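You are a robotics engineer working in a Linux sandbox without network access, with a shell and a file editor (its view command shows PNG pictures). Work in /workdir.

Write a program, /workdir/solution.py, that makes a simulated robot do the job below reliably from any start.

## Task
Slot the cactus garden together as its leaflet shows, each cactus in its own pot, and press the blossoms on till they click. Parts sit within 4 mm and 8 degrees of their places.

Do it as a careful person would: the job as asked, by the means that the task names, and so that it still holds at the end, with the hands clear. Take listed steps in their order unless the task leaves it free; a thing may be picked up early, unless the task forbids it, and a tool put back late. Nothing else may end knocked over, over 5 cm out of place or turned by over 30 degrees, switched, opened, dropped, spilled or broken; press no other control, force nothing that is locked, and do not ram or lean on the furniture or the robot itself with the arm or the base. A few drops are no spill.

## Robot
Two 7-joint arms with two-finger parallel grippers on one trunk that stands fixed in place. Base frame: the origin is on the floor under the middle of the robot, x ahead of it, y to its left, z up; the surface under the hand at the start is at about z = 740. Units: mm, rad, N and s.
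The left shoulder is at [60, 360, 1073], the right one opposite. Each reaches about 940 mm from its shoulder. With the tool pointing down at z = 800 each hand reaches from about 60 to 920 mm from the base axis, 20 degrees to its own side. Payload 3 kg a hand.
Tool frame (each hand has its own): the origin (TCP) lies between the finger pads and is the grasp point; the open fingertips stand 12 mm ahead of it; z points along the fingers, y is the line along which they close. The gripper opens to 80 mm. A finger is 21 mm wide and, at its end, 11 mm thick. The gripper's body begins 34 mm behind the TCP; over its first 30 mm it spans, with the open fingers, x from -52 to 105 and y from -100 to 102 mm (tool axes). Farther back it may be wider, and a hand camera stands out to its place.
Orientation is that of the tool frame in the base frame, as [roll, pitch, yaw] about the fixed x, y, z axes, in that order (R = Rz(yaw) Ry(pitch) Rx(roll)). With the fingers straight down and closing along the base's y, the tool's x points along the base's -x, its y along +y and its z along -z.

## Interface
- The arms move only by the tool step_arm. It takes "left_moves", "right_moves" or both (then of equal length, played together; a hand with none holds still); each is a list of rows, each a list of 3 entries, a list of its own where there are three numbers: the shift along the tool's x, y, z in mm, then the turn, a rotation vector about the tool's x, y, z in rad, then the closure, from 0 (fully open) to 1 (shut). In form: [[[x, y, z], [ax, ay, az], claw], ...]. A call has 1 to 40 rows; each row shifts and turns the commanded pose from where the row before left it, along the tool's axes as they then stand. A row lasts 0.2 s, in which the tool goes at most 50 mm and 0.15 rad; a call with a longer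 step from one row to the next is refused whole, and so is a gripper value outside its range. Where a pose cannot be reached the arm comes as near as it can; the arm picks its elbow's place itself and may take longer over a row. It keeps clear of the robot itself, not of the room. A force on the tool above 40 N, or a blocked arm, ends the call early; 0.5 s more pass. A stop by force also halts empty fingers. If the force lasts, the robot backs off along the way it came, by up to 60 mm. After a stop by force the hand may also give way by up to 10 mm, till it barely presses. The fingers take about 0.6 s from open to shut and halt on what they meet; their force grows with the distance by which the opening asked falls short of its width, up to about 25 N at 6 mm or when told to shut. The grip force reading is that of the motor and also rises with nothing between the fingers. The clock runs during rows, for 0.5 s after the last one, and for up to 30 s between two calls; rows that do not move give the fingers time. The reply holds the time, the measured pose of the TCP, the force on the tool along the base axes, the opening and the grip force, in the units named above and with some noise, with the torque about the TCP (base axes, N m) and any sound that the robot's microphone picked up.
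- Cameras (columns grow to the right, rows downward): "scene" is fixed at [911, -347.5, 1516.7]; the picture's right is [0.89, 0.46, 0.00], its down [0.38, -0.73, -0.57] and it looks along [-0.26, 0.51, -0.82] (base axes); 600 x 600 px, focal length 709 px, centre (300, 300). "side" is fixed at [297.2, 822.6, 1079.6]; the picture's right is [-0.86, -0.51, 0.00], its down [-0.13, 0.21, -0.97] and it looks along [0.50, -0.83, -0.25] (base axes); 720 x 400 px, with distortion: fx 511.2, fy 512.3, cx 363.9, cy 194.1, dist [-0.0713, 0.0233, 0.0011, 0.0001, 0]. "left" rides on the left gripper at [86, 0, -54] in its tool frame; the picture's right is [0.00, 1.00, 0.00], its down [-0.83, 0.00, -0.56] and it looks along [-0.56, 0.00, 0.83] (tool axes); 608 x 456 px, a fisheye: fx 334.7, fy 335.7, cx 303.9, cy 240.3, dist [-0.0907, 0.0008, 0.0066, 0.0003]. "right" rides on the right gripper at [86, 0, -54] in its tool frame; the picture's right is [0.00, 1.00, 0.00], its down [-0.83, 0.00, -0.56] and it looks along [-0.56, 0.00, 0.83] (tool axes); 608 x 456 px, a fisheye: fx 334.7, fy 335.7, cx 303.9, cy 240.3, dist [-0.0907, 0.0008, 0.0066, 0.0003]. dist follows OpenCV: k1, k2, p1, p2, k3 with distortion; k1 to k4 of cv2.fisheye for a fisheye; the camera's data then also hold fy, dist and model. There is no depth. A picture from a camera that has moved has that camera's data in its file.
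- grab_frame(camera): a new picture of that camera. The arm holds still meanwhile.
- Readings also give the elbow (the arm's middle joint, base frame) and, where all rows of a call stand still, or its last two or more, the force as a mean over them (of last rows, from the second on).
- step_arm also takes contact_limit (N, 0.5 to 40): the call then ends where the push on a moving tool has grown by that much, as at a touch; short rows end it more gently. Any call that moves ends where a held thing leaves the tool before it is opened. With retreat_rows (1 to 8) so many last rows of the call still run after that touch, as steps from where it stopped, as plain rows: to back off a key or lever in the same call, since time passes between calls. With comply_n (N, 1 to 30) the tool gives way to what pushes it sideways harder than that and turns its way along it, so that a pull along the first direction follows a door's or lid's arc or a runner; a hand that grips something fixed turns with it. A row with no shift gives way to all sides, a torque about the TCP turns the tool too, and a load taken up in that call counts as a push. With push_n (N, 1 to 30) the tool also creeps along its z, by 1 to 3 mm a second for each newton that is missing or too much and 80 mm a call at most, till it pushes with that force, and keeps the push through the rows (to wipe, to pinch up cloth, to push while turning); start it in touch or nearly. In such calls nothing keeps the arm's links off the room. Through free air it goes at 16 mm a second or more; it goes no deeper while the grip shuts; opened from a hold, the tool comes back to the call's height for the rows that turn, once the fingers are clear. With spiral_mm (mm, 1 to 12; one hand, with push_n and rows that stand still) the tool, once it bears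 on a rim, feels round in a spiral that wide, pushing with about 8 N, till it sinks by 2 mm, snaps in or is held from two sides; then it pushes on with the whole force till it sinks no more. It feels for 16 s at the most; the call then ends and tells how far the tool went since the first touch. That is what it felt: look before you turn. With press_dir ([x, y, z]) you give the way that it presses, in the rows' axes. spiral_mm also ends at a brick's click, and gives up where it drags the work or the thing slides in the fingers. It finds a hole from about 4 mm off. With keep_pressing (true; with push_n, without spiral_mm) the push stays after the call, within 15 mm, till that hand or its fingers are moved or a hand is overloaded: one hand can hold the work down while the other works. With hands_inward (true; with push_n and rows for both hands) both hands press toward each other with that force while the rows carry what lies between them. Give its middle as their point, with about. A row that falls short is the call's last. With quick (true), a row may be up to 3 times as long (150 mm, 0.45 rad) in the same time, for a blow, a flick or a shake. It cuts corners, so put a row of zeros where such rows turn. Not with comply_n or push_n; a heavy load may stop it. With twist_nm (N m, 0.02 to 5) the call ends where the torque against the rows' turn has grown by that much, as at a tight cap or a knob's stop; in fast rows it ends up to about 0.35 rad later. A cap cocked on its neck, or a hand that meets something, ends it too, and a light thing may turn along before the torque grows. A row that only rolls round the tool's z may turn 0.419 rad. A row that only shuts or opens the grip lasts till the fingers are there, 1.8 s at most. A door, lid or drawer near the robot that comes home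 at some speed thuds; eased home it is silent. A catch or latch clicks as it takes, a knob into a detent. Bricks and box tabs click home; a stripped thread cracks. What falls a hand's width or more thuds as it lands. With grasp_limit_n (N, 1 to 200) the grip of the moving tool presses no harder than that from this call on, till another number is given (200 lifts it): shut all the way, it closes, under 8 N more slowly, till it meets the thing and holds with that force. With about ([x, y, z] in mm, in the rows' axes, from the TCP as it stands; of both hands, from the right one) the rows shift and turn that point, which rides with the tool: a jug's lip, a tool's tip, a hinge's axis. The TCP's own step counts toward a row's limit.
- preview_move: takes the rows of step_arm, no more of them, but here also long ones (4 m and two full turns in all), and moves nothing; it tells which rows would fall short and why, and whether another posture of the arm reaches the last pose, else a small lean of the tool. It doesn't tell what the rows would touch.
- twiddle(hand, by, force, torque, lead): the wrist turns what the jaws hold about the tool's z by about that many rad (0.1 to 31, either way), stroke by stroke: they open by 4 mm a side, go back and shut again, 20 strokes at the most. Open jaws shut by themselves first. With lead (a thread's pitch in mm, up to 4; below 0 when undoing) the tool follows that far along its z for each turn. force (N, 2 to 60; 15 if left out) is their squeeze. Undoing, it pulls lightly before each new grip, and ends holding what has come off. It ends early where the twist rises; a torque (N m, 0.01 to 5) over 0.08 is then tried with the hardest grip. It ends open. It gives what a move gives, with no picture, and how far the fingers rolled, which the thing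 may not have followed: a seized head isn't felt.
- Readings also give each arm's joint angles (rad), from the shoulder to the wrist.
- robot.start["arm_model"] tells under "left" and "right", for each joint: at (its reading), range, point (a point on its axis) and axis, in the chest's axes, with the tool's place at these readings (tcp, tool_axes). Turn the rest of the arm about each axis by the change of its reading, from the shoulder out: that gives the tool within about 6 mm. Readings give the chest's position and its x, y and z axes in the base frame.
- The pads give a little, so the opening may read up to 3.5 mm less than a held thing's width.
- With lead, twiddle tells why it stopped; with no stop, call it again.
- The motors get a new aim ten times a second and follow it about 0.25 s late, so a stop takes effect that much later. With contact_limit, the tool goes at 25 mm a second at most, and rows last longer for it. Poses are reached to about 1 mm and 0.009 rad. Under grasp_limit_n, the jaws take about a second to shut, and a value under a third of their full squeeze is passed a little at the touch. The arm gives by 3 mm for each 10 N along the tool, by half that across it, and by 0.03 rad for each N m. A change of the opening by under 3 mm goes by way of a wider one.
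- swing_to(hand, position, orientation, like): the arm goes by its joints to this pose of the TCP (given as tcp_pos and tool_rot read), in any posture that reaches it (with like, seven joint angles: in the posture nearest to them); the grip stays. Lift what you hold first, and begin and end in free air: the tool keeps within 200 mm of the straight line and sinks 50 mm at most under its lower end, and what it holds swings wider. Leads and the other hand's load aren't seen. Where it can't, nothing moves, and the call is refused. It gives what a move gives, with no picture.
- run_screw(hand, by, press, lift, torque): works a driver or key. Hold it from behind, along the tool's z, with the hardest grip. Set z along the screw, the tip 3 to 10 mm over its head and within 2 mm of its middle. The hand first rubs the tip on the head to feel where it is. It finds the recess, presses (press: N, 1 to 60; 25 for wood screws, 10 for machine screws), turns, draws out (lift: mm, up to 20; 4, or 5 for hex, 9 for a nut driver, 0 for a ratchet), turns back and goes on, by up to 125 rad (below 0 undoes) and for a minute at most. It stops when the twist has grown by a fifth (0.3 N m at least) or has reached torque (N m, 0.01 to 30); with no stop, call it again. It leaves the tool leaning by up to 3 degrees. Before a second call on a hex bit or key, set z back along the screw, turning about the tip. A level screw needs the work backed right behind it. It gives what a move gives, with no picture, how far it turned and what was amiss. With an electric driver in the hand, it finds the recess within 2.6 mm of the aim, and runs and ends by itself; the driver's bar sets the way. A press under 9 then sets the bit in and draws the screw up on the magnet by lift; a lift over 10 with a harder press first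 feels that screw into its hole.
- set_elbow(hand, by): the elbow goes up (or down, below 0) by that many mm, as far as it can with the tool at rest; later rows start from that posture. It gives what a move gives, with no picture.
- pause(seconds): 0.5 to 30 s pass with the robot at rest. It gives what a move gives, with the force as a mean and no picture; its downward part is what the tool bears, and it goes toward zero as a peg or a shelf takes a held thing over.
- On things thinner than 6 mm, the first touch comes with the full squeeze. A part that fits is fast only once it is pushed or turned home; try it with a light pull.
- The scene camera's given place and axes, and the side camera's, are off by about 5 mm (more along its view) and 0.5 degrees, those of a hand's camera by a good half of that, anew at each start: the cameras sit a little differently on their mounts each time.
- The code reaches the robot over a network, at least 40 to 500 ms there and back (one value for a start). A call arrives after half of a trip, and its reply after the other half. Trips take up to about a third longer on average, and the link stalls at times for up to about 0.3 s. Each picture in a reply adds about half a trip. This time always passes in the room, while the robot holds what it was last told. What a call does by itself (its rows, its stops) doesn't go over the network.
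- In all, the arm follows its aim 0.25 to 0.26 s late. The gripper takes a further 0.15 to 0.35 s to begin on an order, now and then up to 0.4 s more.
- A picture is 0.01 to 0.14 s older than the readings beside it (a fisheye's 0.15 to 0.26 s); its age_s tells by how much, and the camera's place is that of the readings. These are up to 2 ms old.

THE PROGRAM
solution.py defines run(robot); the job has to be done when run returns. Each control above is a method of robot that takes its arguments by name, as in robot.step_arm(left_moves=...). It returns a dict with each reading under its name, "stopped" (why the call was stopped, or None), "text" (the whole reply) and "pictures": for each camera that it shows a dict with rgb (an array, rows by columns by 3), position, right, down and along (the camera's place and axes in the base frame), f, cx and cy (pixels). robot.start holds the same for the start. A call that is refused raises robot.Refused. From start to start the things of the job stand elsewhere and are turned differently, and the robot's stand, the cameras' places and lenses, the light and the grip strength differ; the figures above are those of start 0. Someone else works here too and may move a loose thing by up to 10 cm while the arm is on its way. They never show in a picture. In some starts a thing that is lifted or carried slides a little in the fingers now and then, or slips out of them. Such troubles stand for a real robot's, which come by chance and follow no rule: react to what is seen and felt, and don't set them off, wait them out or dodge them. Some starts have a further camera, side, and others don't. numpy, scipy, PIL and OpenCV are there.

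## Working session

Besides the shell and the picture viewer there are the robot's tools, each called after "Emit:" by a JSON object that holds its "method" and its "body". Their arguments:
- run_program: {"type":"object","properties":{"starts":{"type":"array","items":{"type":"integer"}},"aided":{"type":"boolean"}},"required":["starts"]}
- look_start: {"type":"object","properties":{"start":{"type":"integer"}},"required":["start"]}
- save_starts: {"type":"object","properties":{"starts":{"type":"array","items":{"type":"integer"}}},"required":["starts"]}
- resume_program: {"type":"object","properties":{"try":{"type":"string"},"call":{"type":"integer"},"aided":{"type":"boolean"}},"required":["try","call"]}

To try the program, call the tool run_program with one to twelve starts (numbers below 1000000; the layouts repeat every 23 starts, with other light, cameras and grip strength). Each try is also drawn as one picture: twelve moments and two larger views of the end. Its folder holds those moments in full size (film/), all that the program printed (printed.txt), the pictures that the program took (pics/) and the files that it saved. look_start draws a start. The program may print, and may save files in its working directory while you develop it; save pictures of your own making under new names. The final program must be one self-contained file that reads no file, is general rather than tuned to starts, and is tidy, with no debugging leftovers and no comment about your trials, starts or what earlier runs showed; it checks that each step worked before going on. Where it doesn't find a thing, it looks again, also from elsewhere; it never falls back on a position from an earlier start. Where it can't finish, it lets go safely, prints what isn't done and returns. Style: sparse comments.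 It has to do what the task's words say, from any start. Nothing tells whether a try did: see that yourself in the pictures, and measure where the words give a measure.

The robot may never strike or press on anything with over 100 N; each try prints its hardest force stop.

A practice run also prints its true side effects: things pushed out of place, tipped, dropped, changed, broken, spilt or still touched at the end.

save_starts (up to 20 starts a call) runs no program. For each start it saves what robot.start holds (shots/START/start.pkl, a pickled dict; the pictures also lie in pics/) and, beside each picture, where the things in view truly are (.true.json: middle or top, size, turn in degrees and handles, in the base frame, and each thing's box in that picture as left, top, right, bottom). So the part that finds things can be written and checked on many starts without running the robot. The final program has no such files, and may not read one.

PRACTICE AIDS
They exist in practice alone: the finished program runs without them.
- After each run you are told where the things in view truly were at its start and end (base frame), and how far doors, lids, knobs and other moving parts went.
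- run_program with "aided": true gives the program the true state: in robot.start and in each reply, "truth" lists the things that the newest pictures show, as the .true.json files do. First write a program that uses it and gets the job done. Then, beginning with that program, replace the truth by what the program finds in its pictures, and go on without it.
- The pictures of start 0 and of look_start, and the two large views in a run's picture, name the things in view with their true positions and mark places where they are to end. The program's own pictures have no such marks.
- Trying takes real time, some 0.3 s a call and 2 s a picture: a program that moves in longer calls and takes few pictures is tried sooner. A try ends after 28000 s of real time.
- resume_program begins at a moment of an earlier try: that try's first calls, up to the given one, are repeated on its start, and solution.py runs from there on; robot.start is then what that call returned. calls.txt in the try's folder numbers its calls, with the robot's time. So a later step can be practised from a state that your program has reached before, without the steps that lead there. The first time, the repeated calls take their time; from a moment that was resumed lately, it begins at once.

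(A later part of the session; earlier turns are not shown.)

```bash
cd /workdir; cat src/f_survey.py src/g_jobs.py
```

```text
class Survey(Cell):
    # target (back, out), azimuth (outward), elevation, distance
    VIEWS = [((0, 40), -70, 55, 270), ((0, 0), -115, 62, 260), ((0, 40), 0, 78, 250),
             ((10, 110), -15, 38, 310), ((60, 200), 45, 58, 290), ((110, 270), 5, 72, 290),
             ((0, 120), 75, 45, 290)]

    def find_board(self):
        board = Thing("base", board_shape())
        pictures = [self.picture(a, self.robot.start["pictures"][a.side]) for a in self.arms]
        for attempt in range(4):
            if self.find(pictures, board, shift(650), (280, 550), np.eye(4), np.r_[8, 8, 3, STANDING[3:]]):
                break
            pictures = []
            for arm in self.arms:
                arm.move(shift(480 + 40 * attempt, arm.sign * (330 - 50 * attempt), 1100) @ DOWN)
                pictures.append(self.picture(arm))
        else:
            raise Trouble("the garden base is not to be seen")
        if board.pose[:2, 0] @ board.pose[:2, 3] < 0:
            board.link.set(board.pose @ turn("z", 180))
        self.find_leaflets(pictures, board)
        return board, pictures

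    def find_leaflets(self, pictures, board):
        """The garden's leaflet stands behind the base, in a row with another kit's and close to the wall."""
        along, up, lean = spaced(-200, 200, 16), spaced(20, 130, 8), turn("y", -60)
        edges = [np.vstack([lattice([d], along, [0]), lattice(up, [d - 210, 210 - d], [0])]) for d in (4, -5)]

        def best(centre, angles, backs, sides, neighbours=(0,), count=None):
            places = np.array([centre @ turn("z", a) @ shift(x, y) for a, x, y in lattice(angles, backs, sides)])
            scores = sum(brighter(pictures, edges[0][:count], edges[1][:count], places @ shift(y=y) @ lean)
                         for y in neighbours)
            return scores.max(), places[scores.argmax()]

        own = shift(*board.pose[:2, 3], self.table + 4) @ turn("z", heading(board.pose))
        own = best(own, spaced(-8, 8, 0.7), spaced(110, 190, 2), [0], count=len(along))[1]
        own = best(own, [0], [0], spaced(-200, 200, 3))[1]
        rows = {y: best(own, spaced(-3, 3, 0.3), spaced(-6, 6, 2), (-3, 0, 3), (0, y)) for y in (-640, 640)}
        side = max(rows, key=lambda y: rows[y][0])
        own = rows[side][1]
        score, other = best(own, [0], [0], side + spaced(-60, 60, 3))
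        log("leaflet", own[:3, 3], heading(own), other[:3, 3], score, [round(float(r[0]), 2) for r in rows.values()])
        self.wall = own @ shift(195)
        self.things["leaflet"] = Thing("leaflet", leaflet_shape(), own @ lean)
        self.things["other leaflet"] = Thing("leaflet", leaflet_shape(), other @ lean)
        self.things["other kit"] = Thing("other kit", neighbour_shape(), raised(other, -4))
        if score < 0.15:
            del self.things["other leaflet"], self.things["other kit"]

    def survey(self):
        (board, from_above), pictures = self.find_board(), []
        for arm in self.arms:
            self.park(self.other(arm))
            for (back, out), azimuth, elevation, distance in self.VIEWS:
                target = act(board.pose, np.array([back, out * arm.sign, 16]))
                pictures += self.look(arm, target, heading(board.pose) + azimuth * arm.sign, elevation, distance)
        self.calibrate(pictures, board)
        self.find_leaflets(from_above + pictures, board)
        self.find_kit(pictures)
        self.fit(pictures, [t for t in self.scene if len(t.shape.edges)], mounts=True)
        self.table = board.pose[2, 3]
        for arm in self.arms:
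            arm.mount.set(arm.mount.pose)
        for name, thing in self.things.items():
            rack = self.things.get(RACKS.get(name.split()[0])) if name not in BLOCKS else None
            thing.put(thing.pose, PLAY if rack else AT_REST, rack)
        return pictures

    def calibrate(self, pictures, board):
        """Finds how the cameras sit on the hands, from the base seen in many ways."""
        board.link.sigma = np.r_[10, 10, 2, np.radians([0.1, 0.1, 5])]
        board.link.set(shift(*board.pose[:2, 3], TABLE) @ turn("z", heading(board.pose)))
        for wide in (spread(6, 0.5), spread(2, 0.2)):
            for picture in pictures:
                hand = picture.chain[0]
                hand.pose = hand.mean
                align([picture], [board], self.scene, hand, wide, 30)
            self.fit(pictures, [board], mounts=True)
        self.table = board.pose[2, 3]
        turned = self.try_places(pictures, board, [board.pose, board.pose @ turn("z", 180)], STANDING)
        board.link.set(turned[0][1])

    def find_kit(self, pictures):
        def locate(name, shape, centre, extent, height=0, **options):
            thing = Thing(name, shape)
            for side in (0, 0.6, -0.6, None):
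                if self.find(pictures, thing, centre, extent, shift(z=height), **options):
                    return thing.pose
                if side is not None:
                    pictures.extend(self.overview(act(centre, side * extent[1] * Y)))
            raise Lost("the %s is not to be found" % name)

        garden = self.things["base"].pose
        racks = {name: locate(name, block_shape(*size), garden, (190, 400)) for name, size in BLOCKS.items()}
        locate("fence", plate_shape("fence", "white", 10), racks["fence block"], (5, 5), 6, sigma=LEANING)
        for kind, cactus in itertools.product(("broad", "pegged"), CACTI):
            name = kind + " " + cactus
            locate(name, plate_shape(name, cactus, 24), racks[kind + " rack"], (110, 60), 4, sigma=LEANING)
        locate("sign", plate_shape("sign", "yellow", 10), racks["broad rack"], (110, 60), 12, sigma=LEANING)
        for i in range(3):
            locate("blossom %d" % i, blossom_shape(), racks["pegged rack"], (90, 70), 22, turns=(0, 30))
        for colour in POCKETS:
            locate(colour + " pot", pot_shape(colour), garden @ shift(50), (220, 450), turns=(0, 90))


# ---------------------------------------------------------------- the leaflet's steps

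ACROSS = np.outer([0, 0.6, -0.6, 1.2, -1.2, 0.3, -0.3, 0.9, -0.9, 1.7, -1.7], X)
AROUND = 1.3 * np.array([(0, 0, 0), (1, 0, 0), (-1, 0, 0), (0, 1, 0), (0, -1, 0),
                         (1, 1, 0), (-1, -1, 0), (1, -1, 0), (-1, 1, 0)])
TILTS = (0, 8, -8, 15, -15, 22, -22, 30, -30)
SLOT_DEPTH, POCKET_DEPTH, POT_DEPTH, PEG = 10.0, 6.0, 26.0, 8.0
SEATED = ((np.eye(4), 0),)


class Job:
    """One part to be put in one place.

    seat: its pose on the host when done, but for the turns that leave it alike; depth: how far it slides in;
    grasps: hand poses on the part, each with the width between the pads and a cost;
    endings: poses on the seat at which it may be let go, each with a cost;
    stops: jobs that set the part down on the way, for a better grasp."""

    def __init__(self, part, host, seat, depth, grasps, turns=(0, 180), endings=SEATED):
        self.part, self.host, self.seat, self.depth = part, host, seat, depth
        self.grasps, self.turns, self.endings = grasps, turns, endings
        self.stops, self.slides, self.lead, self.clicks = [], 3, None, False
        self.tolerance = (3.2, 6.5)
        self.offsets = ACROSS if part.shape.mask is not None else AROUND


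def grasps_on(part, height, width, yaws, tilts, cost=0.0):
    grasps = [(shift(z=height) @ turn("z", yaw) @ turn("y", tilt) @ DOWN, width, cost + abs(tilt) / 10)
              for yaw in yaws for tilt in tilts]
    return [g for g in grasps if distance_to_boxes(act(inv(g[0]), part.shape.hull), BODY) > 3]


def pot_grasps(yaws):
    """A pot may be gripped askew, near one end or just by its rim, if there's no room for better."""
    rim, grasps = border(octagon(*POT), 1), []
    for yaw, aside in lattice(yaws, (0, 9, -9)):
        skew, frame = abs((yaw + 45) % 90 - 45), turn("z", yaw) @ shift(aside)
        span = act(inv(frame), rim)
        span = span[np.abs(span[:, 0]) < 11, 1]
        frame = frame @ shift(y=(span.max() + span.min()) / 2)
        for tilt, low in lattice(TILTS + (38, -38, 45, -45), (8, 4, -1)) if skew < 23 or not aside else ():
            cost = abs(tilt) / 10 + abs(aside) / 3 + min(skew, 20) / 6 + 0.65 * (8 - low)
            grasps.append((frame @ shift(z=POT[2] - low) @ turn("y", tilt) @ DOWN, np.ptp(span), cost))
    return grasps


def pot_touches():
    """Poses of the shut hand that press on the middle of a pot with an edge of the fingertips."""
    touches = []
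    for yaw, tilt, roll in lattice(range(0, 360, 15), (0, 15, -15, 30, -30), (15, -15, 25, -25)):
        T = turn("z", yaw) @ turn("y", tilt) @ turn("x", roll) @ DOWN
        tips = act(T, lattice((-9, 9), (-9, 9), [12]))
        lowest = tips[tips[:, 2] < tips[:, 2].min() + 0.5].mean(0)
        touches.append((shift(*POT[2] * Z - lowest) @ T, 0, abs(tilt) / 15 + abs(roll) / 20))
    return touches


def fence_job(things):
    part, seat = things["fence"], shift(SLOT_OFFSET, 0, BOARD[2] - SLOT_DEPTH)
    job = Job(part, things["base"], seat, SLOT_DEPTH, grasps_on(part, 43, PLY, (90, -90), TILTS))
    job.lead = shift(y=-98) @ turn("x", 2) @ shift(y=98)
    return job


def pot_job(things, colour):
    seat, foot = shift(0, POCKETS[colour], BOARD[2] - POCKET_DEPTH), POT_FOOT[1] / 2
    endings = SEATED + tuple((shift(y=side * foot) @ turn("x", -side * roll) @ shift(y=-side * foot), 2 + roll / 3)
                             for roll in (5, 9, 13) for side in (1, -1))
    job = Job(things[colour + " pot"], things["base"], seat, POCKET_DEPTH, pot_grasps((0, 180)), endings=endings)
    places = [np.sign(POCKETS[colour]) * y for y in (68, 82)] if POCKETS[colour] else (0, 14, -14)
    spots = [shift(-36, y, BOARD[2]) @ turn("z", a) for y in places for a in (0, 15, -15, 30, -30, 50, -50, 90)]
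    grasps = pot_grasps(np.arange(0, 360, 7.5))
    job.stops = [Job(job.part, job.host, spot, 0, grasps) for spot in spots + [shift(94)]]
    return job


def broad_job(things, cactus):
    part = things["broad " + cactus]
    grasps = [g for below, cost in ((24, 0), (16, 1.5), (9, 4))
              for g in grasps_on(part, part.shape.height - below, PLY, (90, -90), TILTS, cost)]
    return Job(part, things[CACTI[cactus] + " pot"], shift(z=POT[2] - POT_DEPTH), POT_DEPTH, grasps)


def pegged_job(things, cactus):
    part, broad = things["pegged " + cactus], things["broad " + cactus]
    grasps = [g for below, cost in ((15, 0), (9, 4))
              for g in grasps_on(part, part.shape.height - below, PLY, (90, -90), TILTS, cost)]
    endings = [(shift(z=early), early / 10) for early in (12, 15, 18, 21, 24)]
    return Job(part, broad, turn("z", 90), broad.shape.height, grasps, endings=endings)


def blossom_job(things, name, cactus):
    part, host = things[name], things["pegged " + cactus]
    grasps = grasps_on(part, 16, 22, range(30, 360, 60), TILTS) + grasps_on(part, 16, 25, range(0, 360, 60), TILTS, 2)
    job = Job(part, host, shift(z=host.shape.height - PEG) @ turn("z", 90), PEG, grasps, range(0, 360, 60))
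    job.clicks = True
    return job


def sign_job(things):
    """With the cacti in place there's room only for a slanting hand that holds the sign by its ends."""
    grasps = [(shift(z=28) @ turn("y", side * tilt) @ turn("z", yaw) @ DOWN, 66, tilt / 20)
              for tilt in range(30, 66, 2) for side in (1, -1) for yaw in (0, 180)]
    return Job(things["sign"], things["base"], shift(-SLOT_OFFSET, 0, BOARD[2] - SLOT_DEPTH), SLOT_DEPTH, grasps)


def leaflet_steps(things):
    return [[fence_job(things)], [pot_job(things, colour) for colour in POCKETS],
            [broad_job(things, cactus) for cactus in CACTI], [pegged_job(things, cactus) for cactus in CACTI],
            [blossom_job(things, "blossom %d" % i, cactus) for i, cactus in enumerate(CACTI)], [sign_job(things)]]


class Plan(collections.namedtuple("Plan", "cost job arm grasp width seat ending", defaults=(None, None))):
    @property
    def target(self):
        """The hand's pose as it lets go."""
        return self.job.host.pose @ self.seat @ self.ending @ self.grasp

    @property
    def entry(self):
        """How far the part slides in before it's let go."""
        return self.job.depth - self.ending[2, 3] * (self.ending[2, 2] == 1)


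SPARE, STOPPING, SLIDING = 10.0, 8.0, 4.0


def release_opening(plan):
    return min(80, plan.width + 8 + 1.3 * np.degrees(np.arccos(min(1, plan.ending[2, 2]))))


def rated(plans, rate, limit=np.inf, keep=1):
    """Adds rate(plan) to the plans' costs and returns the few cheapest."""
    best = []
    for plan in sorted(plans, key=lambda p: p.cost):
        if plan.cost >= limit:
            break
        plan = plan._replace(cost=plan.cost + rate(plan))
        if plan.cost < limit:
            best = sorted(best + [plan], key=lambda p: p.cost)[:keep]
            limit = best[-1].cost if len(best) == keep else limit
    return best


class Planner:
    """Chooses hand, grasp and way of letting go for one part.

    early: the part is a pot, and the fence has yet to be put in before it."""

    def __init__(self, cell, job, early=False):
        self.cell, self.job, self.part, self.rooms = cell, job, job.part, {}
        self.now = self.later = cell.space(job.part)
        if early:
            fence = fence_job(cell.things)
            staying = [t for t in cell.scene if t not in (job.part, fence.part) and t.carrier is not fence.host]
            self.later = Space(staying + [Thing("fence", fence.part.shape, fence.host.pose @ fence.seat)], cell.table)
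        arm = self.part.carrier
        self.held = [Plan(0, job, arm, inv(self.part.pose) @ arm.pose, arm.width + 1)] if arm in cell.arms else []

    def rating(self, space, arm, T, opening, rise):
        key = (space, T.round(2).tobytes(), opening)
        if key not in self.rooms:
            room = 12
            for h in (0, 15, 40):
                room = space.hand_room(raised(T, h), opening, room) if room > 0.5 else room
            self.rooms[key] = room
        room = self.rooms[key]
        slack = room > 0.5 and arm.slack(T) and min(arm.slack(T), arm.slack(raised(T, rise)))
        if not slack or self.cell.wall_room(arm.spheres(T)) < 15:
            return np.inf
        failures = sum(np.exp(-np.square(np.divide(gap(T, S), 12)).sum()) for S in arm.shunned)
        return 60 / room ** 2 + 8 / room + 20 / (min(slack, 25) + 3) - 1.75 + 8 * failures

    def picking(self, space, start):
        return lambda plan: self.rating(space, plan.arm, start @ plan.grasp, plan.width + SPARE, 60)

    def placing(self, space):
        return lambda plan: self.rating(space, plan.arm, plan.target, release_opening(plan), plan.job.depth + 25)

    def holds(self, job):
        return [Plan(cost, job, arm, grasp, width) for arm in self.cell.arms for grasp, width, cost in job.grasps]

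    def endings(self, job, holds, extra=0):
        ways = [(job.seat @ turn("z", angle), ending, cost) for angle in job.turns for ending, cost in job.endings]
        return [hold._replace(cost=hold.cost + cost + extra, job=job, seat=seat, ending=ending)
                for hold in holds for seat, ending, cost in ways]

    def vacant(self, job, room):
        """Whether a pot at the job's seat would keep that far from the other pots."""
        others = [t for t in self.cell.scene if t is not self.part and t.name.endswith("pot")]
        return Space(others, -np.inf).room(job.host.pose @ job.seat, self.part.shape.boxes) > room

    def direct(self):
        """The best plan that takes the part straight to its place, in a list that may be empty."""
        job = self.job
        if job.stops and not self.vacant(job, 2) or self.held and self.later is not self.now:
            return []
        holds = self.held or rated(self.holds(job), self.picking(self.later, self.part.pose), keep=40)
        return rated(self.endings(job, holds), self.placing(self.later))

    def stops(self, holds, finals, limit, keep=1):
        """Plans for setting the pot down where it can be grasped anew for one of the finals."""
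        job, options = self.job, []
        for stop in job.stops if holds else ():
            there = job.host.pose @ stop.seat
            onward = self.vacant(stop, 24) and rated(finals, self.picking(self.later, there), limit - STOPPING)
            options += self.endings(stop, holds, onward[0].cost + STOPPING) if onward else []
        return rated(options, self.placing(self.now), limit, keep)

    def free_places(self):
        """Poses to which the pot can be slid in a straight line, within the stretch of table that's in use."""
        start, boxes, back = self.part.pose, self.part.shape.boxes, inv(self.cell.wall)
        floor = Space([t for t in self.cell.scene if t is not self.part], -np.inf)
        used, room = act(back, np.vstack([floor.points, start[:3, 3]]))[:, :2], floor.room(start, boxes)
        for angle in range(0, 360, 15):
            for far in range(5, 125, 5):
                there = shift(*turn("z", angle + heading(self.cell.wall))[:3, 0] * far) @ start
                place = (back @ there)[:2, 3]
                if (floor.room(there, boxes) < min(3, room + far / 20)
                        or (place < used.min(0)).any() or (place > np.minimum(used.max(0), (-100, np.inf))).any()):
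                    break
                if far in (20, 35, 55, 80, 120):
                    yield there

    def slides(self, finals, limit):
        """The best plan for sliding the pot to where it's easier to grasp."""
        job, start, options = self.job, self.part.pose, []
        touches = rated(self.holds(Job(self.part, job.host, start, 0, pot_touches())), self.picking(self.now, start),
                        limit - SLIDING - finals[0].cost, 50)
        staged = touches and self.stops([h for h in self.holds(job.stops[0]) if h.cost < 6], finals, limit - SLIDING, 600)
        staged = list({(p.arm, id(p.grasp)): p for p in staged[::-1]}.values())
        for there in self.free_places() if touches else ():
            onward = rated(finals, self.picking(self.later, there), limit - SLIDING)
            onward = rated(staged, self.picking(self.now, there), onward[0].cost if onward else limit - SLIDING) or onward
            slide = Job(self.part, job.host, inv(job.host.pose) @ there, 0, (), (0,))
            options += self.endings(slide, touches, onward[0].cost + SLIDING + gap(start, there)[0] / 100) if onward else []
        return rated(options, lambda plan: max(
            self.rating(self.now, plan.arm, T, 0, 50) for T in straight(start @ plan.grasp, plan.target, 25)), limit)

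    def plan(self):
        """The direct plan or, where that's better, one that brings a pot to an easier place first; or None."""
        job, best = self.job, self.direct()
        finals = job.stops and rated(self.endings(job, self.holds(job)), self.placing(self.later), keep=60)
        if finals:
            limit = best[0].cost if best else np.inf
            holds = self.held or rated(self.holds(job.stops[0]), self.picking(self.now, self.part.pose),
                                       limit - STOPPING - finals[0].cost, 30)
            best = self.stops(holds, finals, limit) or best
            if job.slides and not self.held:
                best = self.slides(finals, min(best[0].cost if best else np.inf, 90)) or best
        return best[0] if best else None


@contextlib.contextmanager
def supposing(jobs):
    """Within this, the things stand as if the jobs were done."""
    homes = [(job.part, job.part.link, job.part.carrier) for job in jobs]
    for job in jobs:
        job.part.link, job.part.carrier = Link(job.seat, PLAY), job.host
    yield
    for part, link, carrier in homes:
        part.link, part.carrier = link, carrier


def easiest_order(cell, jobs):
    """The order of one step's jobs in which the parts are least in each other's way."""
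    @functools.cache
    def cost(job, done):
        with supposing(done):
            return min([plan.cost for plan in Planner(cell, job).direct()] + [30])

    return min(itertools.permutations(jobs),
               key=lambda order: sum(cost(job, frozenset(order[:i])) ** 2 for i, job in enumerate(order)))
```

```bash
cd /workdir; cat src/h_work.py; cat exp/dbg.py exp/e6.py
```

```text
# ---------------------------------------------------------------- handling the parts

FLAT_HELD = np.r_[2, 0.3, 2, np.radians([0.7, 2.5, 0.7])]
BULK_HELD = np.r_[2, 0.8, 2, np.radians([1.5, 2.5, 1.5])]
SLID = np.r_[4, 0.5, 4, np.radians([1.5, 8, 1.5])]
NUDGED = np.r_[6, 6, 0.5, np.radians([0.3, 0.3, 4])]
ASKEW = np.r_[3, 3, 4, np.radians([5, 6, 4])]
BORNE_OUT = 0.2


class Builder(Survey):
    def viewpoints(self, arm, targets, poses, axis):
        """Hand poses whose camera sees each thing's points, clear of the other hand's poses; the best first."""
        other, space, boxes = self.other(arm), self.space(), arm.boxes
        spheres = np.vstack([other.spheres()] + [other.spheres(T) for T in poses if other.slack(T)])
        centre, rated = np.mean([points.mean(0) for points in targets.values()], 0), []
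        for azimuth, elevation, distance in lattice(range(0, 360, 20), (20, 30, 42, 58), (170, 215, 270, 340)):
            T = self.view(arm, centre, azimuth, elevation, distance)
            if arm.slack(T) < 10:
                continue
            own = arm.spheres(T)
            if apart(own, spheres) > 25 and self.wall_room(own) > 30 and space.hand_room(T, arm.width) > 20:
                camera, hands = T @ arm.mount.pose, [(other.pose, other.boxes), (T, boxes)]
                shares = [1 - hidden(camera[:3, 3], points, hands, self.scene, thing).mean()
                          for thing, points in targets.items()]
                along = 0.2 + abs(camera[:3, 2] @ axis)
                rated.append((np.prod(shares) ** (1 / len(shares)) * along / distance, T))
        return [T for _, T in sorted(rated, key=lambda r: -r[0])]

    def watch(self, arm, things, place, axis, poses=()):
        """Brings the arm's camera to where it sees the things near that place, if it can along the axis."""
        targets = {}
        for thing in things:
            points = act(thing.pose, thing.shape.edges[:, :3])
            distance = np.linalg.norm(points - place, axis=1)
            near = points[distance < max(45, np.sort(distance)[20])]
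            targets[thing] = near[::len(near) // 40 + 1]
        return any(self.travel(arm, T) for T in self.viewpoints(arm, targets, list(poses), axis)[:24:2])

    def track(self, pictures, *things):
        """Updates the things, and what they stand on, from pictures taken near them."""
        for thing in things:
            if thing.carrier in self.arms:
                sagged = [shift(*-sag * thing.carrier.pose[2, :3]) for sag in (7, 14, 21)]
                line_up(pictures, [thing], self.scene, thing.carrier.slip, SLID, sagged)
                continue
            family = ancestors(thing)
            line_up(pictures, family, self.scene, family[-1].link, NUDGED)
            for member in family[-2::-1]:
                line_up(pictures, [member], self.scene, member.link, ASKEW if member is thing else member.link.sigma)
        everything = list(dict.fromkeys(t for thing in things for t in ancestors(thing)))
        self.fit(pictures, everything)
        for thing in everything:
            if not thing.carrier:
                thing.link.set(thing.link.pose)
        keep(self, pictures)

    def confirm(self, pictures, *things):
        """Tracks the things; raises Trouble, after a search, if one of them isn't where it was thought to be."""
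        family = [t for thing in things for t in ancestors(thing)]
        before = [(t.link.pose, t.link.mean) for t in family]
        self.track(pictures, *things)
        shares = [agreement(pictures, [thing], self.scene, 0.3) for thing in things]
        log("  agree", np.array(shares))
        for thing, share in zip(things, shares):
            if share < BORNE_OUT:
                for t, (pose, mean) in zip(family, before):
                    t.link.pose, t.link.mean = pose, mean
                if thing.carrier in self.arms:
                    raise Trouble("the %s is not as it was in the hand" % thing.name)
                self.look_for(thing)
                raise Trouble("the %s was not where it had been" % thing.name)

    def look_for(self, thing):
        """Searches round its last place for the thing, and first for what it stood on."""
        pictures = self.overview(thing.pose[:3, 3])
        for member in ancestors(thing)[::-1]:
            before, carrier = member.pose, member.carrier
            line_up(pictures, [member], self.scene, member.link, NUDGED)
            log("  look for", member.name, agreement(pictures, [member], self.scene))
            if agreement(pictures, [member], self.scene) > 0.3:
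                continue
            member.put(before, carrier=carrier)
            turns = (0, 90) if member.name.endswith("pot") else (0, 30) if member.name.startswith("blossom") else (0,)
            heights = {0, round(before[2, 3] - self.table)} if carrier else {0}
            if not any(self.find(pictures, member, before, (140, 140), shift(z=z), turns=turns) for z in heights):
                keep(self, pictures)
                raise Lost("the %s is not to be found" % member.name)
            flipped = abs(heading(inv(before) @ member.pose)) > 90
            member.put(member.pose @ turn("z", 180 * flipped), AT_REST)
            log("  found", member.name, between(before, member.pose) * DEG)
        self.track(pictures, thing)

    def approach(self, plan, opening):
        """Brings the hand over the part, looking at it on the way. Returns the hand's pose on the part."""
        arm, part = plan.arm, plan.job.part
        T, before = part.pose @ plan.grasp, part.pose
        self.park(self.other(arm), [T, raised(T, 100), plan.target])
        arm.grip(80)
        pictures = [self.picture(arm)] if self.watch(arm, [part], T[:3, 3], T[:3, 1]) else []
        if pictures:
            self.confirm(pictures, part)
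        arm.grip(opening)
        if not self.travel(arm, raised(part.pose @ plan.grasp, 55)):
            arm.shunned.append(part.pose @ plan.grasp)
            raise Trouble("no way to the " + part.name)
        latest = self.picture(arm)
        self.confirm([latest], part)
        self.track(pictures + [latest], part)
        log(" pick", between(before, part.pose) * DEG, [agreement([p], [part], self.scene).round(2).item() for p in pictures + [latest]])
        return part.pose @ plan.grasp

    def slide(self, plan):
        """Draws a pot along the table with the fingertips pressed on its soil."""
        arm, part = plan.arm, plan.job.part
        T = self.approach(plan, 0)
        arm.move(raised(T, 8), 15, contact_limit=6) and arm.move(raised(T, -6), 1.5, contact_limit=3)
        log(" touch", (arm.reading - T)[:3, 3])
        if gap(T, arm.reading)[0] > 4:
            arm.shunned.append(T)
            raise Trouble("the fingers missed the top of the " + part.name)
        start = arm.pose
        end = shift(*(plan.target - T)[:2, 3]) @ start
        arm.run([start] * 2 + straight(start, end, 4), push_n=4, press_dir=(-start[2, :3]).tolist())
        arm.arrive(arm.reading)
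        part.put(shift(*(arm.pose - start)[:2, 3]) @ part.pose)
        arm.move(raised(arm.pose, 55), 10)
        before = part.pose
        self.confirm([self.picture(arm)], part)
        log(" slid", between(before, part.pose) * DEG, sound(arm))

    def pick(self, plan):
        arm, part = plan.arm, plan.job.part
        T = self.approach(plan, min(plan.width + SPARE, 80))
        if not (arm.move(raised(T, 30), 15) and arm.move(T, 5, contact_limit=6)):
            log(" short by", (arm.reading - T)[:3, 3], sound(arm))
            arm.shunned.append(T)
            if gap(T, arm.reading)[0] > 2:
                raise Trouble("the fingers met something at the " + part.name)
            T = raised(T, 3)
        arm.run([T] * 2)
        arm.grip(0)
        log(" width", arm.width, plan.width, arm.force)
        least = POT[0] if part.name.endswith("pot") else plan.width
        if not least - 3.7 < arm.width < plan.width + 2.5:
            arm.grip(min(plan.width + SPARE, 80))
            arm.shunned.append(T)
            raise Trouble("missed the " + part.name)
        arm.held, arm.slip = part, Link(np.eye(4), BULK_HELD if part.shape.mask is None else FLAT_HELD)
        part.put(part.pose, carrier=arm)
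        if not arm.move(shift(*part.pose[:3, 2] * 25) @ arm.pose, 5, contact_limit=10):
            raise Trouble("the %s did not come free" % part.name)
        arm.move(raised(arm.pose, 25), 20)
        if part.name.endswith("pot"):
            places, before = [part.pose @ turn("z", a) for a in range(-48, 49, 12)], part.pose
            results = self.try_places([self.picture(arm)], part, places, np.r_[5, 5, 2, np.radians([2, 2, 6])])
            part.put(results[0][1], carrier=arm)
            log(" in hand", arm.width, between(before, part.pose) * DEG, np.array([r[0] for r in results[:5]]))

    def aim(self, plan, height, lead=None):
        """The hand's pose that holds the part so high over its seat."""
        job, attitude = plan.job, plan.ending if lead is None else lead
        return job.host.pose @ plan.seat @ shift(z=height) @ attitude @ inv(job.part.pose) @ plan.arm.pose

    def place(self, plan):
        job, arm, observer = plan.job, plan.arm, self.other(plan.arm)
        if not self.travel(arm, self.aim(plan, plan.entry + 25)):
            self.park(observer, [plan.target])
            if not self.travel(arm, self.aim(plan, plan.entry + 25)):
                arm.shunned.append(plan.target)
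                raise Trouble("no way to the place of the " + job.part.name)
        for _ in range(2):
            self.hover(plan)
            mark(self, "hover " + job.part.name, plan)
            if not arm.reaches(self.aim(plan, 0)):
                log(" observer away")
                self.park(observer, [plan.target])
            if self.insert(plan):
                return self.release(plan)
            arm.move(self.aim(plan, plan.entry + 12, job.lead), 10)
        arm.shunned.append(plan.target)
        raise Trouble("the %s won't go in" % job.part.name)

    def hover(self, plan):
        """Lines the part up just over its place, by both cameras."""
        job, arm, observer = plan.job, plan.arm, self.other(plan.arm)
        place = act(job.host.pose @ plan.seat, job.depth * Z)
        poses = [raised(arm.pose, h) for h in (60, -plan.entry / 2, -plan.entry - 20)]
        watching = self.watch(observer, [job.part, job.host], place, arm.pose[:3, 1], poses)
        for look in range(5):
            pictures = [self.picture(a) for a in [arm] + [observer] * watching]
            self.confirm(pictures, job.part, job.host)
            log(" slip", between(np.eye(4), arm.slip.pose) * DEG, "off", between(job.host.pose @ plan.seat, job.part.pose) * DEG, watching)
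            start, target = arm.pose, self.aim(plan, plan.entry + (3 if look else 5), job.lead)
            if not arm.move(target, 10):
                raise Trouble("the %s hand can't line up the %s" % (arm.side, job.part.name))
            if look and np.less(gap(start, target), (4.5, 2.5)).all():
                return

    def insert(self, plan):
        """Lowers the part; where it meets an edge on the way, it tries a little to each side."""
        job, arm = plan.job, plan.arm
        axes, start, arm.clicked = (job.host.pose @ plan.seat)[:3, :3], arm.pose, False
        ends = [self.aim(plan, 1, job.lead)] * (job.lead is not None) + [self.aim(plan, -3)]
        for offset in job.offsets if job.depth else job.offsets[:1]:
            sunk = max(0, (start - arm.pose)[:3, 3] @ axes[:, 2] - 2.5)
            above = shift(*axes @ (offset - sunk * Z)) @ start
            way = [shift(*axes[:, 2] * 2.5) @ arm.pose, above, above] if offset.any() else [start]
            for T in ends:
                way += straight(way[-1], shift(*axes @ offset) @ T, 1.2 if job.depth < 30 else 2.5, 0.004)
            arm.run(way, contact_limit=4)
            self.check_hold(arm)
            left = (arm.reading - ends[-1])[:3, 3] @ axes[:, 2] - 3
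            log(" insert", offset[:2], left, bool(arm.reply["stopped"]), sound(arm))
            if job.clicks and not arm.clicked and left < PEG - 2:
                arm.move(shift(*axes @ (offset - 4 * Z)) @ ends[-1], 1.2, contact_limit=14)
                log(" press", (arm.reading - ends[-1])[:3, 3] @ axes[:, 2] - 3, sound(arm))
            if arm.clicked if job.clicks else left < 2.5:
                return True
            if offset.any() and (start - arm.reading)[:3, 3] @ axes[:, 2] < 0.8:
                break
        return False

    def release(self, plan):
        job, arm = plan.job, plan.arm
        arm.held = None
        arm.grip(release_opening(plan))
        job.part.put(job.host.pose @ plan.seat, PLAY if job.depth else AT_REST, job.host)
        arm.move(raised(arm.pose, 50), 10)
        pictures = [self.picture(a) for a in self.arms]
        self.confirm(pictures, job.part)
        log(" placed", between(job.host.pose @ plan.seat, job.part.pose) * DEG)

    def check_hold(self, arm):
        """Raises Trouble if the hand has lost its part."""
        if arm.held and arm.width < 2:
            part, arm.held = arm.held, None
            part.put(part.pose)
            mark(self, "dropped " + part.name)
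            keep(self, self.overview(part.pose[:3, 3] * (1, 1, 0) + self.table * Z))
            raise Lost("the %s has slipped out of the hand" % part.name)

    def recover(self):
        """After a mishap: the hands rise clear of the things."""
        for arm in self.arms:
            if arm.held:
                arm.grip(0)
            if self.space().hand_room(arm.pose, arm.width) < 15:
                arm.move(raised(arm.pose, 50), 10, contact_limit=15)
            self.check_hold(arm)

    def seated(self, job):
        part = job.part
        if part.carrier is not job.host:
            return False
        middle = shift(z=part.shape.height / 2)
        gaps = [gap(job.seat @ turn("z", angle) @ middle, part.link.pose @ middle) for angle in job.turns]
        return np.less(gaps, job.tolerance).all(1).any()

    def advance(self, job, early):
        """Takes the part one stage on; if it's early, only towards a better grasp. Returns whether there was one."""
        plan = Planner(self, job, early).plan()
        log(job.part.name, describe(plan, self))
        if job.part.carrier not in self.arms:
            if not plan or early and plan.job is job:
                return False
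            if not plan.width:
                job.slides -= 1
                self.slide(plan)
                return True
            self.pick(plan)
            plan = Planner(self, job, early).plan()
            log("  then", describe(plan, self))
        if not plan:
            raise Lost("there's no room to put down the " + job.part.name)
        self.place(plan)
        return True

    def install(self, job, early=False):
        """Works on the job till it's done or there's no way on."""
        for _ in range(10):
            try:
                if self.seated(job) or not self.advance(job, early):
                    return
            except Lost:
                raise
            except Trouble as trouble:
                print("Trying again:", trouble); log("TROUBLE", trouble)
                mark(self, "trouble")
                self.recover()
        raise Lost("too many tries with the " + job.part.name)

    def make_way(self, job, halves):
        """Stands the cactus half that keeps the hand from a pot in the fence's empty block."""
        half = min(halves, key=lambda other: gap(other.part.pose, job.part.pose)[0])
        options = []
        for y in (70, -70):
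            aside = Job(half.part, self.things["fence block"], shift(0, y, 6), SLOT_DEPTH, half.grasps)
            aside.tolerance, plans = (8, 10), Planner(self, aside).direct()
            with supposing([aside]):
                plan = plans and Planner(self, job).plan()
            options += [(plans[0].cost + plan.cost, y, aside)] if plan else []
        if options:
            self.install(min(options)[2])
            self.install(job)

    def build(self):
        steps = leaflet_steps(self.things)
        for job in 2 * sorted(steps[1], key=lambda job: job.seat[1, 3] == 0):
            self.install(job, early=True)
        for jobs in steps:
            for job in 2 * easiest_order(self, jobs):
                if self.seated(job): continue
                self.install(job)
                compare(self, self.robot.truth, [job.part.name, 'base'])
                mark(self, job.part.name + ' done')
            for job in jobs:
                if jobs is steps[1] and not self.seated(job):
                    self.make_way(job, steps[2] + steps[3])
                if not self.seated(job):
                    raise Lost("there's no room for a hand at the " + job.part.name)
        for arm in self.arms:
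            self.park(arm)
import pickle, time, os, traceback
np.set_printoptions(precision=2, suppress=True, linewidth=200)
DEG = np.r_[1, 1, 1, 57.3, 57.3, 57.3]
CALLS = [0]
def log(*a):
    with open('log.txt', 'a') as f: print(file=f, *[round(float(x), 2) if isinstance(x, (float, np.floating)) else np.array(x, float) if isinstance(x, tuple) else x for x in a])
TRUE = {'base': 'garden base', 'fence': 'picket fence', 'sign': 'yellow sign'}
def true_name(n):
    if n.startswith(('broad', 'pegged')) and 'rack' not in n: return n + ' cactus half'
    if n.startswith('blossom'): return 'pink blossom'
    return TRUE.get(n, n)
def compare(cell, truth, names=None):
    if not truth: return
    out = []
    for t in cell.scene:
        c = [x for x in truth if x['name'] == true_name(t.name)]
        if not c or names and t.name not in names: continue
        h = t.shape.boxes[:, 1, 2].max()
        p = act(t.pose, np.array([0, 0, h / 2]))
        x = min(c, key=lambda x: np.linalg.norm(p - x['centre']))
        m = 60 if 'blossom' in t.name else 180
        out.append('%s %s %.1f%s' % (t.name, np.round(p - x['centre'], 1), (heading(t.pose) - x['yaw'] - 90 + m / 2) % m - m / 2, ' tilt %d' % x['tilt'] if x['tilt'] else ''))
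    log('; '.join(out))
_shapes = {}
def shape_for(n):
    n = 'leaflet' if 'leaflet' in n else 'blossom' if 'blossom' in n else n
    if n not in _shapes:
        _shapes[n] = (board_shape() if n == 'base' else neighbour_shape() if n == 'other kit' else leaflet_shape() if n == 'leaflet' else block_shape(36, 230, 16) if n == 'fence block'
            else block_shape(210, 80, 22) if n == 'broad rack' else block_shape(170, 116, 22) if n == 'pegged rack'
            else plate_shape(n, 'white', 10) if n == 'fence' else plate_shape(n, 'yellow', 10) if n == 'sign' else blossom_shape() if n == 'blossom'
            else pot_shape(n.split()[0]) if n.endswith('pot') else plate_shape(n, n.split()[1], 24))
    return _shapes[n]
def link_state(l): return (l.pose, l.mean, l.sigma)
def link_from(s):
    l = Link(s[1], s[2]); l.pose = s[0]; return l
def state_of(cell):
    key = {id(t): n for n, t in cell.things.items()}
    key.update({id(a): a.side for a in cell.arms})
    return dict(things={n: (link_state(t.link), key.get(id(t.carrier))) for n, t in cell.things.items()},
                arms=[dict(link=link_state(a.link), slip=link_state(a.slip), mount=link_state(a.mount), opening=a.opening, held=key.get(id(a.held)),
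                           reply={k: v for k, v in a.reply.items() if k != 'pictures'}) for a in cell.arms],
                table=cell.table, wall=cell.wall, call=CALLS[0])
def restore(cell, s):
    cell.things = {n: Thing('leaflet' if 'leaflet' in n else n, shape_for(n)) for n in s['things']}
    by = dict(cell.things, left=cell.arms[0], right=cell.arms[1])
    for n, (l, c) in s['things'].items():
        cell.things[n].link, cell.things[n].carrier = link_from(l), by.get(c)
    for a, d in zip(cell.arms, s['arms']):
        a.link, a.slip, a.mount, a.opening, a.held, a.reply = link_from(d['link']), link_from(d['slip']), link_from(d['mount']), d['opening'], by.get(d['held']), d['reply']
    cell.table, cell.wall = s['table'], s['wall']
def mark(cell, name, plan=None):
    s = state_of(cell); s['name'] = name
    if plan: s['plan'] = dict(arm=plan.arm.side, grasp=plan.grasp, width=plan.width, seat=plan.seat, ending=plan.ending, stop=plan.job.depth == 0)
    pickle.dump(s, open('mark_%04d.pkl' % CALLS[0], 'wb'))
    log('#%d %s t=%.0f cpu=%.0f' % (CALLS[0], name, max(a.reply['t'] for a in cell.arms), time.process_time()))
def keep(cell, pictures):
    s = state_of(cell)
    s['pics'] = [dict(data={k: v for k, v in p.data.items()}, hand=link_state(p.chain[0]), now=any(p.chain[0] is a.link for a in cell.arms), arm=int(p.chain[1] is cell.arms[1].mount), hands=p.hands) for p in pictures]
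    pickle.dump(s, open('fit_%04d.pkl' % CALLS[0], 'wb'))
class Counted:
    def __init__(s, robot, start=None):
        s.robot, s.Refused, s.start, s.last, s.truth = robot, robot.Refused, start or robot.start, None, robot.start.get('truth')
        s.seen = {}
        pickle.dump(s.start, open('start.pkl', 'wb'))
    def __getattr__(s, name):
        def call(**k):
            CALLS[0] += 1
            s.last = r = getattr(s.robot, name)(**k)
            s.truth = r.get('truth') or s.truth
            for t in r.get('truth') or []:
                key = t['name']
                if key == 'pink blossom': continue
                old = s.seen.get(key)
                if old is None or np.linalg.norm(np.array(old['centre']) - t['centre']) > 3 or abs(old['tilt'] - t['tilt']) > 5:
                    s.seen[key] = t
                    with open('moves.txt', 'a') as f: f.write('%d %s %s yaw %s tilt %s%s\n' % (CALLS[0], key, t['centre'], t['yaw'], t['tilt'], '' if old else ' FIRST'))
            for a in getattr(s, 'cell', None).arms if s.__dict__.get('cell') else ():
                c = [t for t in r.get('truth') or [] if a.held and t['name'] == true_name(a.held.name)]
                if c and a.side + '_tcp_pos' in r:
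                    T = shift(*r[a.side + '_tcp_pos']); T[:3, :3] = Rotation.from_euler('xyz', r[a.side + '_tool_rot']).as_matrix()
                    p = min((act(inv(T), np.array(t['centre'])) for t in c), key=np.linalg.norm)
                    old = s.seen.get('hand' + a.side)
                    if old and old[0] is a.slip and np.linalg.norm(p - old[1]) > 3: log('  TRUE SLIDE', CALLS[0], a.held.name, p - old[1], r[a.side + '_gripper_width'])
                    if not old or old[0] is not a.slip or np.linalg.norm(p - old[1]) > 3: s.seen['hand' + a.side] = (a.slip, p)
            with open('replies.txt', 'a') as f:
                rows = k.get('left_moves') or k.get('right_moves') or []
                f.write('%d %s %s n=%d %s\n   %s\n' % (CALLS[0], name, 'L' if 'left_moves' in k else 'R' if 'right_moves' in k else '', len(rows), {a: b for a, b in k.items() if 'moves' not in a}, r['text'].replace('\n', ' | ')))
            return r
        return call
def resumed(robot, folder, call, cls=None):
    start = pickle.load(open('/workdir/runs/%s/start.pkl' % folder, 'rb'))
    cell = (cls or Builder)(Counted(robot, start))
    f = '/workdir/runs/%s/mark_%04d.pkl' % (folder, call)
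    s = pickle.load(open(f if os.path.exists(f) else f.replace('mark_', 'fit_'), 'rb'))
    restore(cell, s); CALLS[0] = call
    return cell, s
def plan_from(cell, job, s):
    p = s['plan']
    return Plan(0, job, cell.arms[p['arm'] == 'right'], p['grasp'], p['width'], p['seat'], p['ending'])
def describe(p, c):
    if p is None: return 'NONE'
    job = p.job
    T = job.host.pose @ p.seat @ p.ending @ p.grasp; sp = c.space(job.part)
    r0 = min(sp.hand_room(raised(job.part.pose @ p.grasp, h), p.width + SPARE) for h in (0, 12, 25, 45)); r1 = min(sp.hand_room(raised(T, h), release_opening(p)) for h in (0, 12, 25, 45))
    return '%s w%d t%d y%d e%d/%d r%d,%d s%d,%d c%.0f' % (p.arm.side[0], p.width, np.degrees(np.arccos(-T[2, 2])), heading(T @ DOWN), gap(p.ending, np.eye(4))[1], p.ending[2, 3], r0, r1, p.arm.slack(job.part.pose @ p.grasp), p.arm.slack(T), p.cost) + (' SLIDE %s' % (inv(job.host.pose) @ job.part.pose - job.seat)[:2, 3].round().astype(int).__neg__() if not p.width else ' @%s/%d' % (job.seat[:2, 3].astype(int), heading(job.seat)) if job.depth == 0 else '')
def sound(arm):
    return ' '.join(l for l in arm.reply['text'].split('\n') if not l.startswith(('left', 'right', 'chest', 't:', 'stopped', 'truth')))[:200]
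def DEBUG_APART(arm, target):
    import gc
    cell = [o for o in gc.get_objects() if isinstance(o, Cell)][0]
    a, b, o = arm.angles, arm.joints.posture(target), cell.other(arm).spheres()
    return np.array([apart(arm.joints.spheres(a + f * (b - a)), o) for f in np.linspace(0, 1, 6)]).round(), np.degrees(b).round()
def run(robot):
    import resource
    c = Builder(Counted(robot))
    c.robot.cell = c
    try:
        keep(c, c.survey())
        compare(c, robot.start.get('truth'))
        mark(c, 'surveyed')
        c.build()
        print('ALL DONE')
    except Exception as e:
        log(traceback.format_exc()); print('FAILED', repr(e)[:200])
    print('calls', CALLS[0], 'rss', resource.getrusage(0).ru_maxrss // 1000, 'cpu', round(time.process_time()))
```

```bash
cd /workdir; cat tools/build.sh tools/ed.py tools/lg.sh tools/tl.sh tools/rp.sh tools/dev.py tools/show.py tools/offline.py tools/plans.py
```

```text
#!/bin/bash
# build.sh [extra files]: solution.py = src/*.py + extras
cd /workdir; cat src/*.py "$@" > solution.py; python3 -c "import ast;ast.parse(open('solution.py').read())" && wc -l solution.py
def sub(f, old, new, count=1):
    f='/workdir/'+f; s=open(f).read()
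    assert s.count(old)>=1, ('missing', old)
    assert count!=1 or s.count(old)==1, ('many', old)
    open(f,'w').write(s.replace(old,new))
def span(f, a, b, new):
    f='/workdir/'+f; s=open(f).read()
    i=s.index(a); j=s.index(b,i+1) if b else len(s)
    open(f,'w').write(s[:i]+new+s[j:])
#!/bin/bash
# condensed log
for r in "$@"; do echo "== $r"; grep -v -E '^(leaflet|base \[|  File|    |Traceback|  agree|$| slip|#.*hover)' /workdir/runs/$r/log.txt | cut -c1-${W:-170}; done
#!/bin/bash
# tl.sh run pattern lines: log from the first match on
echo "=== $1"; grep -v -E '^(leaflet|base \[|  File|    |Traceback|$)' /workdir/runs/$1/log.txt | sed -n "/$2/,\$p" | cut -c1-${W:-170} | awk '!seen[$0]++' | head -${3:-40}
#!/bin/bash
# rp.sh run from to: condensed replies
python3 - "$@" <<'PY'
import sys,re
L=open('/workdir/runs/%s/replies.txt'%sys.argv[1]).read().split('\n')
for h,r in zip(L[::2],L[1::2]):
    n=int(h.split()[0])
    if not int(sys.argv[2])<=n<=int(sys.argv[3]): continue
    side='left' if ' L ' in h or "'hand': 'left'" in h else 'right' if ' R ' in h or "'hand': 'right'" in h else None
    h=re.sub(r"\{'hand.*",side or '',h)
    parts=[p.strip() for p in r.split('|')]
    keep=[p.split(': ',1)[1] for p in parts if side and p.startswith(tuple(side+k for k in ('_tcp','_tool','_force','_gripper','_finger')))]
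    print(h,*keep,*[p[:230] for p in parts if not p.startswith(('left','right','t:','chest','taken','truth'))])
PY
import sys, json, glob, pickle, time
sys.path.insert(0,'/workdir/tools')
import numpy as np, cv2
np.set_printoptions(precision=2, suppress=True, linewidth=200)
for f in sorted(glob.glob('/workdir/src/*.py')):
    exec(compile(open(f).read(), f, 'exec'))
from mont import mont
import cam as camtool
from truth import truth
def cam_pose(d):
    T=np.eye(4); T[:3,:4]=np.column_stack([d['right'],d['down'],d['along'],d['position']])
    u,_,v=np.linalg.svd(T[:3,:3]); T[:3,:3]=u@v
    return T
def overlay(pic, things, scene, scale=3, crop=None, gain=1.5, reach=3):
    im=np.clip(pic.data['rgb'][:,:,::-1].astype(np.float32)*gain,0,255).astype(np.uint8)
    im=cv2.resize(im,None,fx=scale,fy=scale,interpolation=cv2.INTER_CUBIC)
    alluv=[]
    for s in sightings([pic],things,scene,reach):
        f,v=s.match(np.zeros(s.count),1.0)
        alluv.append(s.uv)
        for uv,val in zip(s.uv,v):
            c=(0,255,0) if val>0.35 else (0,255,255) if val>0.12 else (0,0,255)
            cv2.circle(im,tuple(np.rint(((uv+0.5)*scale-0.5)*16).astype(int)),16 if scale>1.5 else 8,c,-1,cv2.LINE_AA,4)
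    if crop=='auto' and alluv:
        a=np.vstack(alluv); crop=(max(0,int(a[:,0].min())-15),max(0,int(a[:,1].min())-15),int(a[:,0].max())+15,int(a[:,1].max())+15)
    if crop and crop!='auto': im=im[int(crop[1]*scale):int(crop[3]*scale),int(crop[0]*scale):int(crop[2]*scale)]
    return im
exec(open('/workdir/exp/dbg.py').read())
class Fake:
    Refused=Exception
    def __init__(s,f):
        s.start=pickle.load(open(f,'rb')); s.start.setdefault('arm_model',pickle.load(open('/workdir/runs/017_start0/start.pkl','rb'))['arm_model'])
def load_fit(folder, call):
    c=Builder(Fake(f'/workdir/runs/{folder}/start.pkl'))
    s=pickle.load(open(f'/workdir/runs/{folder}/fit_{call:04d}.pkl','rb')); restore(c,s)
    pics=[Picture(p['data'],[c.arms[p['arm']].link if p['now'] else link_from(p['hand']),c.arms[p['arm']].mount],c.arms[p['arm']].white,[(T, b if len(b) < 13 else np.delete(b, 4, 0)) for T, b in p['hands']]) for p in s['pics']]
    return c,pics
def load_mark(folder, call):
    c=Builder(Fake(f'/workdir/runs/{folder}/start.pkl'))
    s=pickle.load(open(f'/workdir/runs/{folder}/mark_{call:04d}.pkl','rb')); restore(c,s)
    return c,s
exec(open('/workdir/tools/dev.py').read())
# show.py folder call names(comma) scale [crop radius]
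c,pics=load_fit(sys.argv[1],int(sys.argv[2]))
things=[c.things[n] for n in sys.argv[3].split(',')]
sc=float(sys.argv[4]) if len(sys.argv)>4 else 1.5
ims=[]
for p in pics:
    crop=None
    if len(sys.argv)>5:
        r=int(sys.argv[5]); z=float(sys.argv[6]) if len(sys.argv)>6 else 10
        uv=p.project(act(inv(p.pose)@things[0].pose,np.array([[0,0,z]])))[0][0]
        crop=(max(0,uv[0]-r),max(0,uv[1]-r),max(0,uv[0]-r)+2*r,max(0,uv[1]-r)+2*r)
    ims.append(overlay(p,things,c.scene,sc,crop,gain=1.3))
mont(ims,2,1,'/workdir/v/a.png')
exec(open('/workdir/tools/dev.py').read())
def fake_cell(n, cls=None):
    c=(cls or Builder)(Fake(f'/workdir/shots/{n}/start.pkl')); T={}
    for t in truth(n): T.setdefault(t['name'],[]).append(t)
    def P(t):
        lean=t['tilt']
        return shift(*t['centre'])@turn('z',t['yaw']+90)@turn('y',lean if 'pegged tall' in t['name'] else 0)@shift(z=-t['size'][2]/2)
    for name in ['base','fence','sign']+[k+' '+x for k in ('broad','pegged') for x in CACTI]+[x+' pot' for x in POCKETS]:
        if true_name(name) in T: c.things[name]=Thing(name,shape_for(name),P(T[true_name(name)][0]))
        else: print('missing',name)
    sh=blossom_shape()
    for i,t in enumerate(T['pink blossom']): c.things['blossom %d'%i]=Thing('blossom %d'%i,sh,P(t)@turn('z',-90))
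    c.things['fence block']=Thing('fence block',shape_for('fence block'),c.things['fence'].pose@shift(z=-6))
    c.things['broad rack']=Thing('broad rack',shape_for('broad rack'),c.things['broad paddle'].pose@shift(-25,0,-4))
    c.things['pegged rack']=Thing('pegged rack',shape_for('pegged rack'),c.things['pegged paddle'].pose@turn('z',-90)@shift(-50,0,-4))
    pics=[c.picture(a,c.robot.start['pictures'][a.side]) for a in c.arms]
    c.find_leaflets(pics,c.things['base'])
    if n!=10:
        y=c.things['leaflet'].pose[1,3]; y=min((-15,35,85,135),key=lambda a:abs(a-y))
        for i,k in enumerate(('leaflet','other leaflet')): c.things[k].put(shift(851,y-640*i,744)@turn('y',-60))
        c.wall=shift(1046,0,744); c.things['other kit'].put(shift(851,y-640,740))
    return c
exec(open('/workdir/tools/offline.py').read())
def log(*a): pass
def simulate(c, only_pots=False, thresh=9):
    th=c.things; groups=leaflet_steps(th); out=[]; worst=0
    f=th['fence']
    def rooms(d): return min(map(int,d.split(' r')[1].split()[0].split(','))) if d!='NONE' else -9
    worst=30
    for j in [groups[1][i] for i in (0,2,1,0,2,1)]:
        for k in range(3):
            later=[t for t in c.scene if t is not f and not (t.carrier is th['base'] and t.name.endswith('pot'))]+[Thing('f',f.shape,th['base'].pose@groups[0][0].seat)]
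            p=Planner(c,j,True).plan()
            if not p or p.job.depth: break
            d=describe(p,c); worst=min(worst,rooms(d))
            out.append('PRE '+p.job.part.name[0]+': '+d); p.job.part.put(p.job.host.pose@p.seat,carrier=th['base'] if p.width else None)
    for g in groups[:2] if only_pots else groups:
        for j in easiest_order(c,g):
            for k in range(4):
                p=Planner(c,j).plan(); d=describe(p,c); worst=min(worst,rooms(d))
                if not p or p.job is not j or rooms(d)<5: out.append(j.part.name+': '+d)
                j.part.put(j.host.pose@(p.seat if p else j.seat))
                if not p or p.job is j: break
    return worst,out
if __name__=='__main__':
    for n in map(int,sys.argv[2:]):
        c=fake_cell(n); t0=time.time()
        w,out=simulate(c,sys.argv[1]=='pots')
        print(n,'%.0fs'%(time.time()-t0),'W',w,' | '.join(out),flush=True)
```

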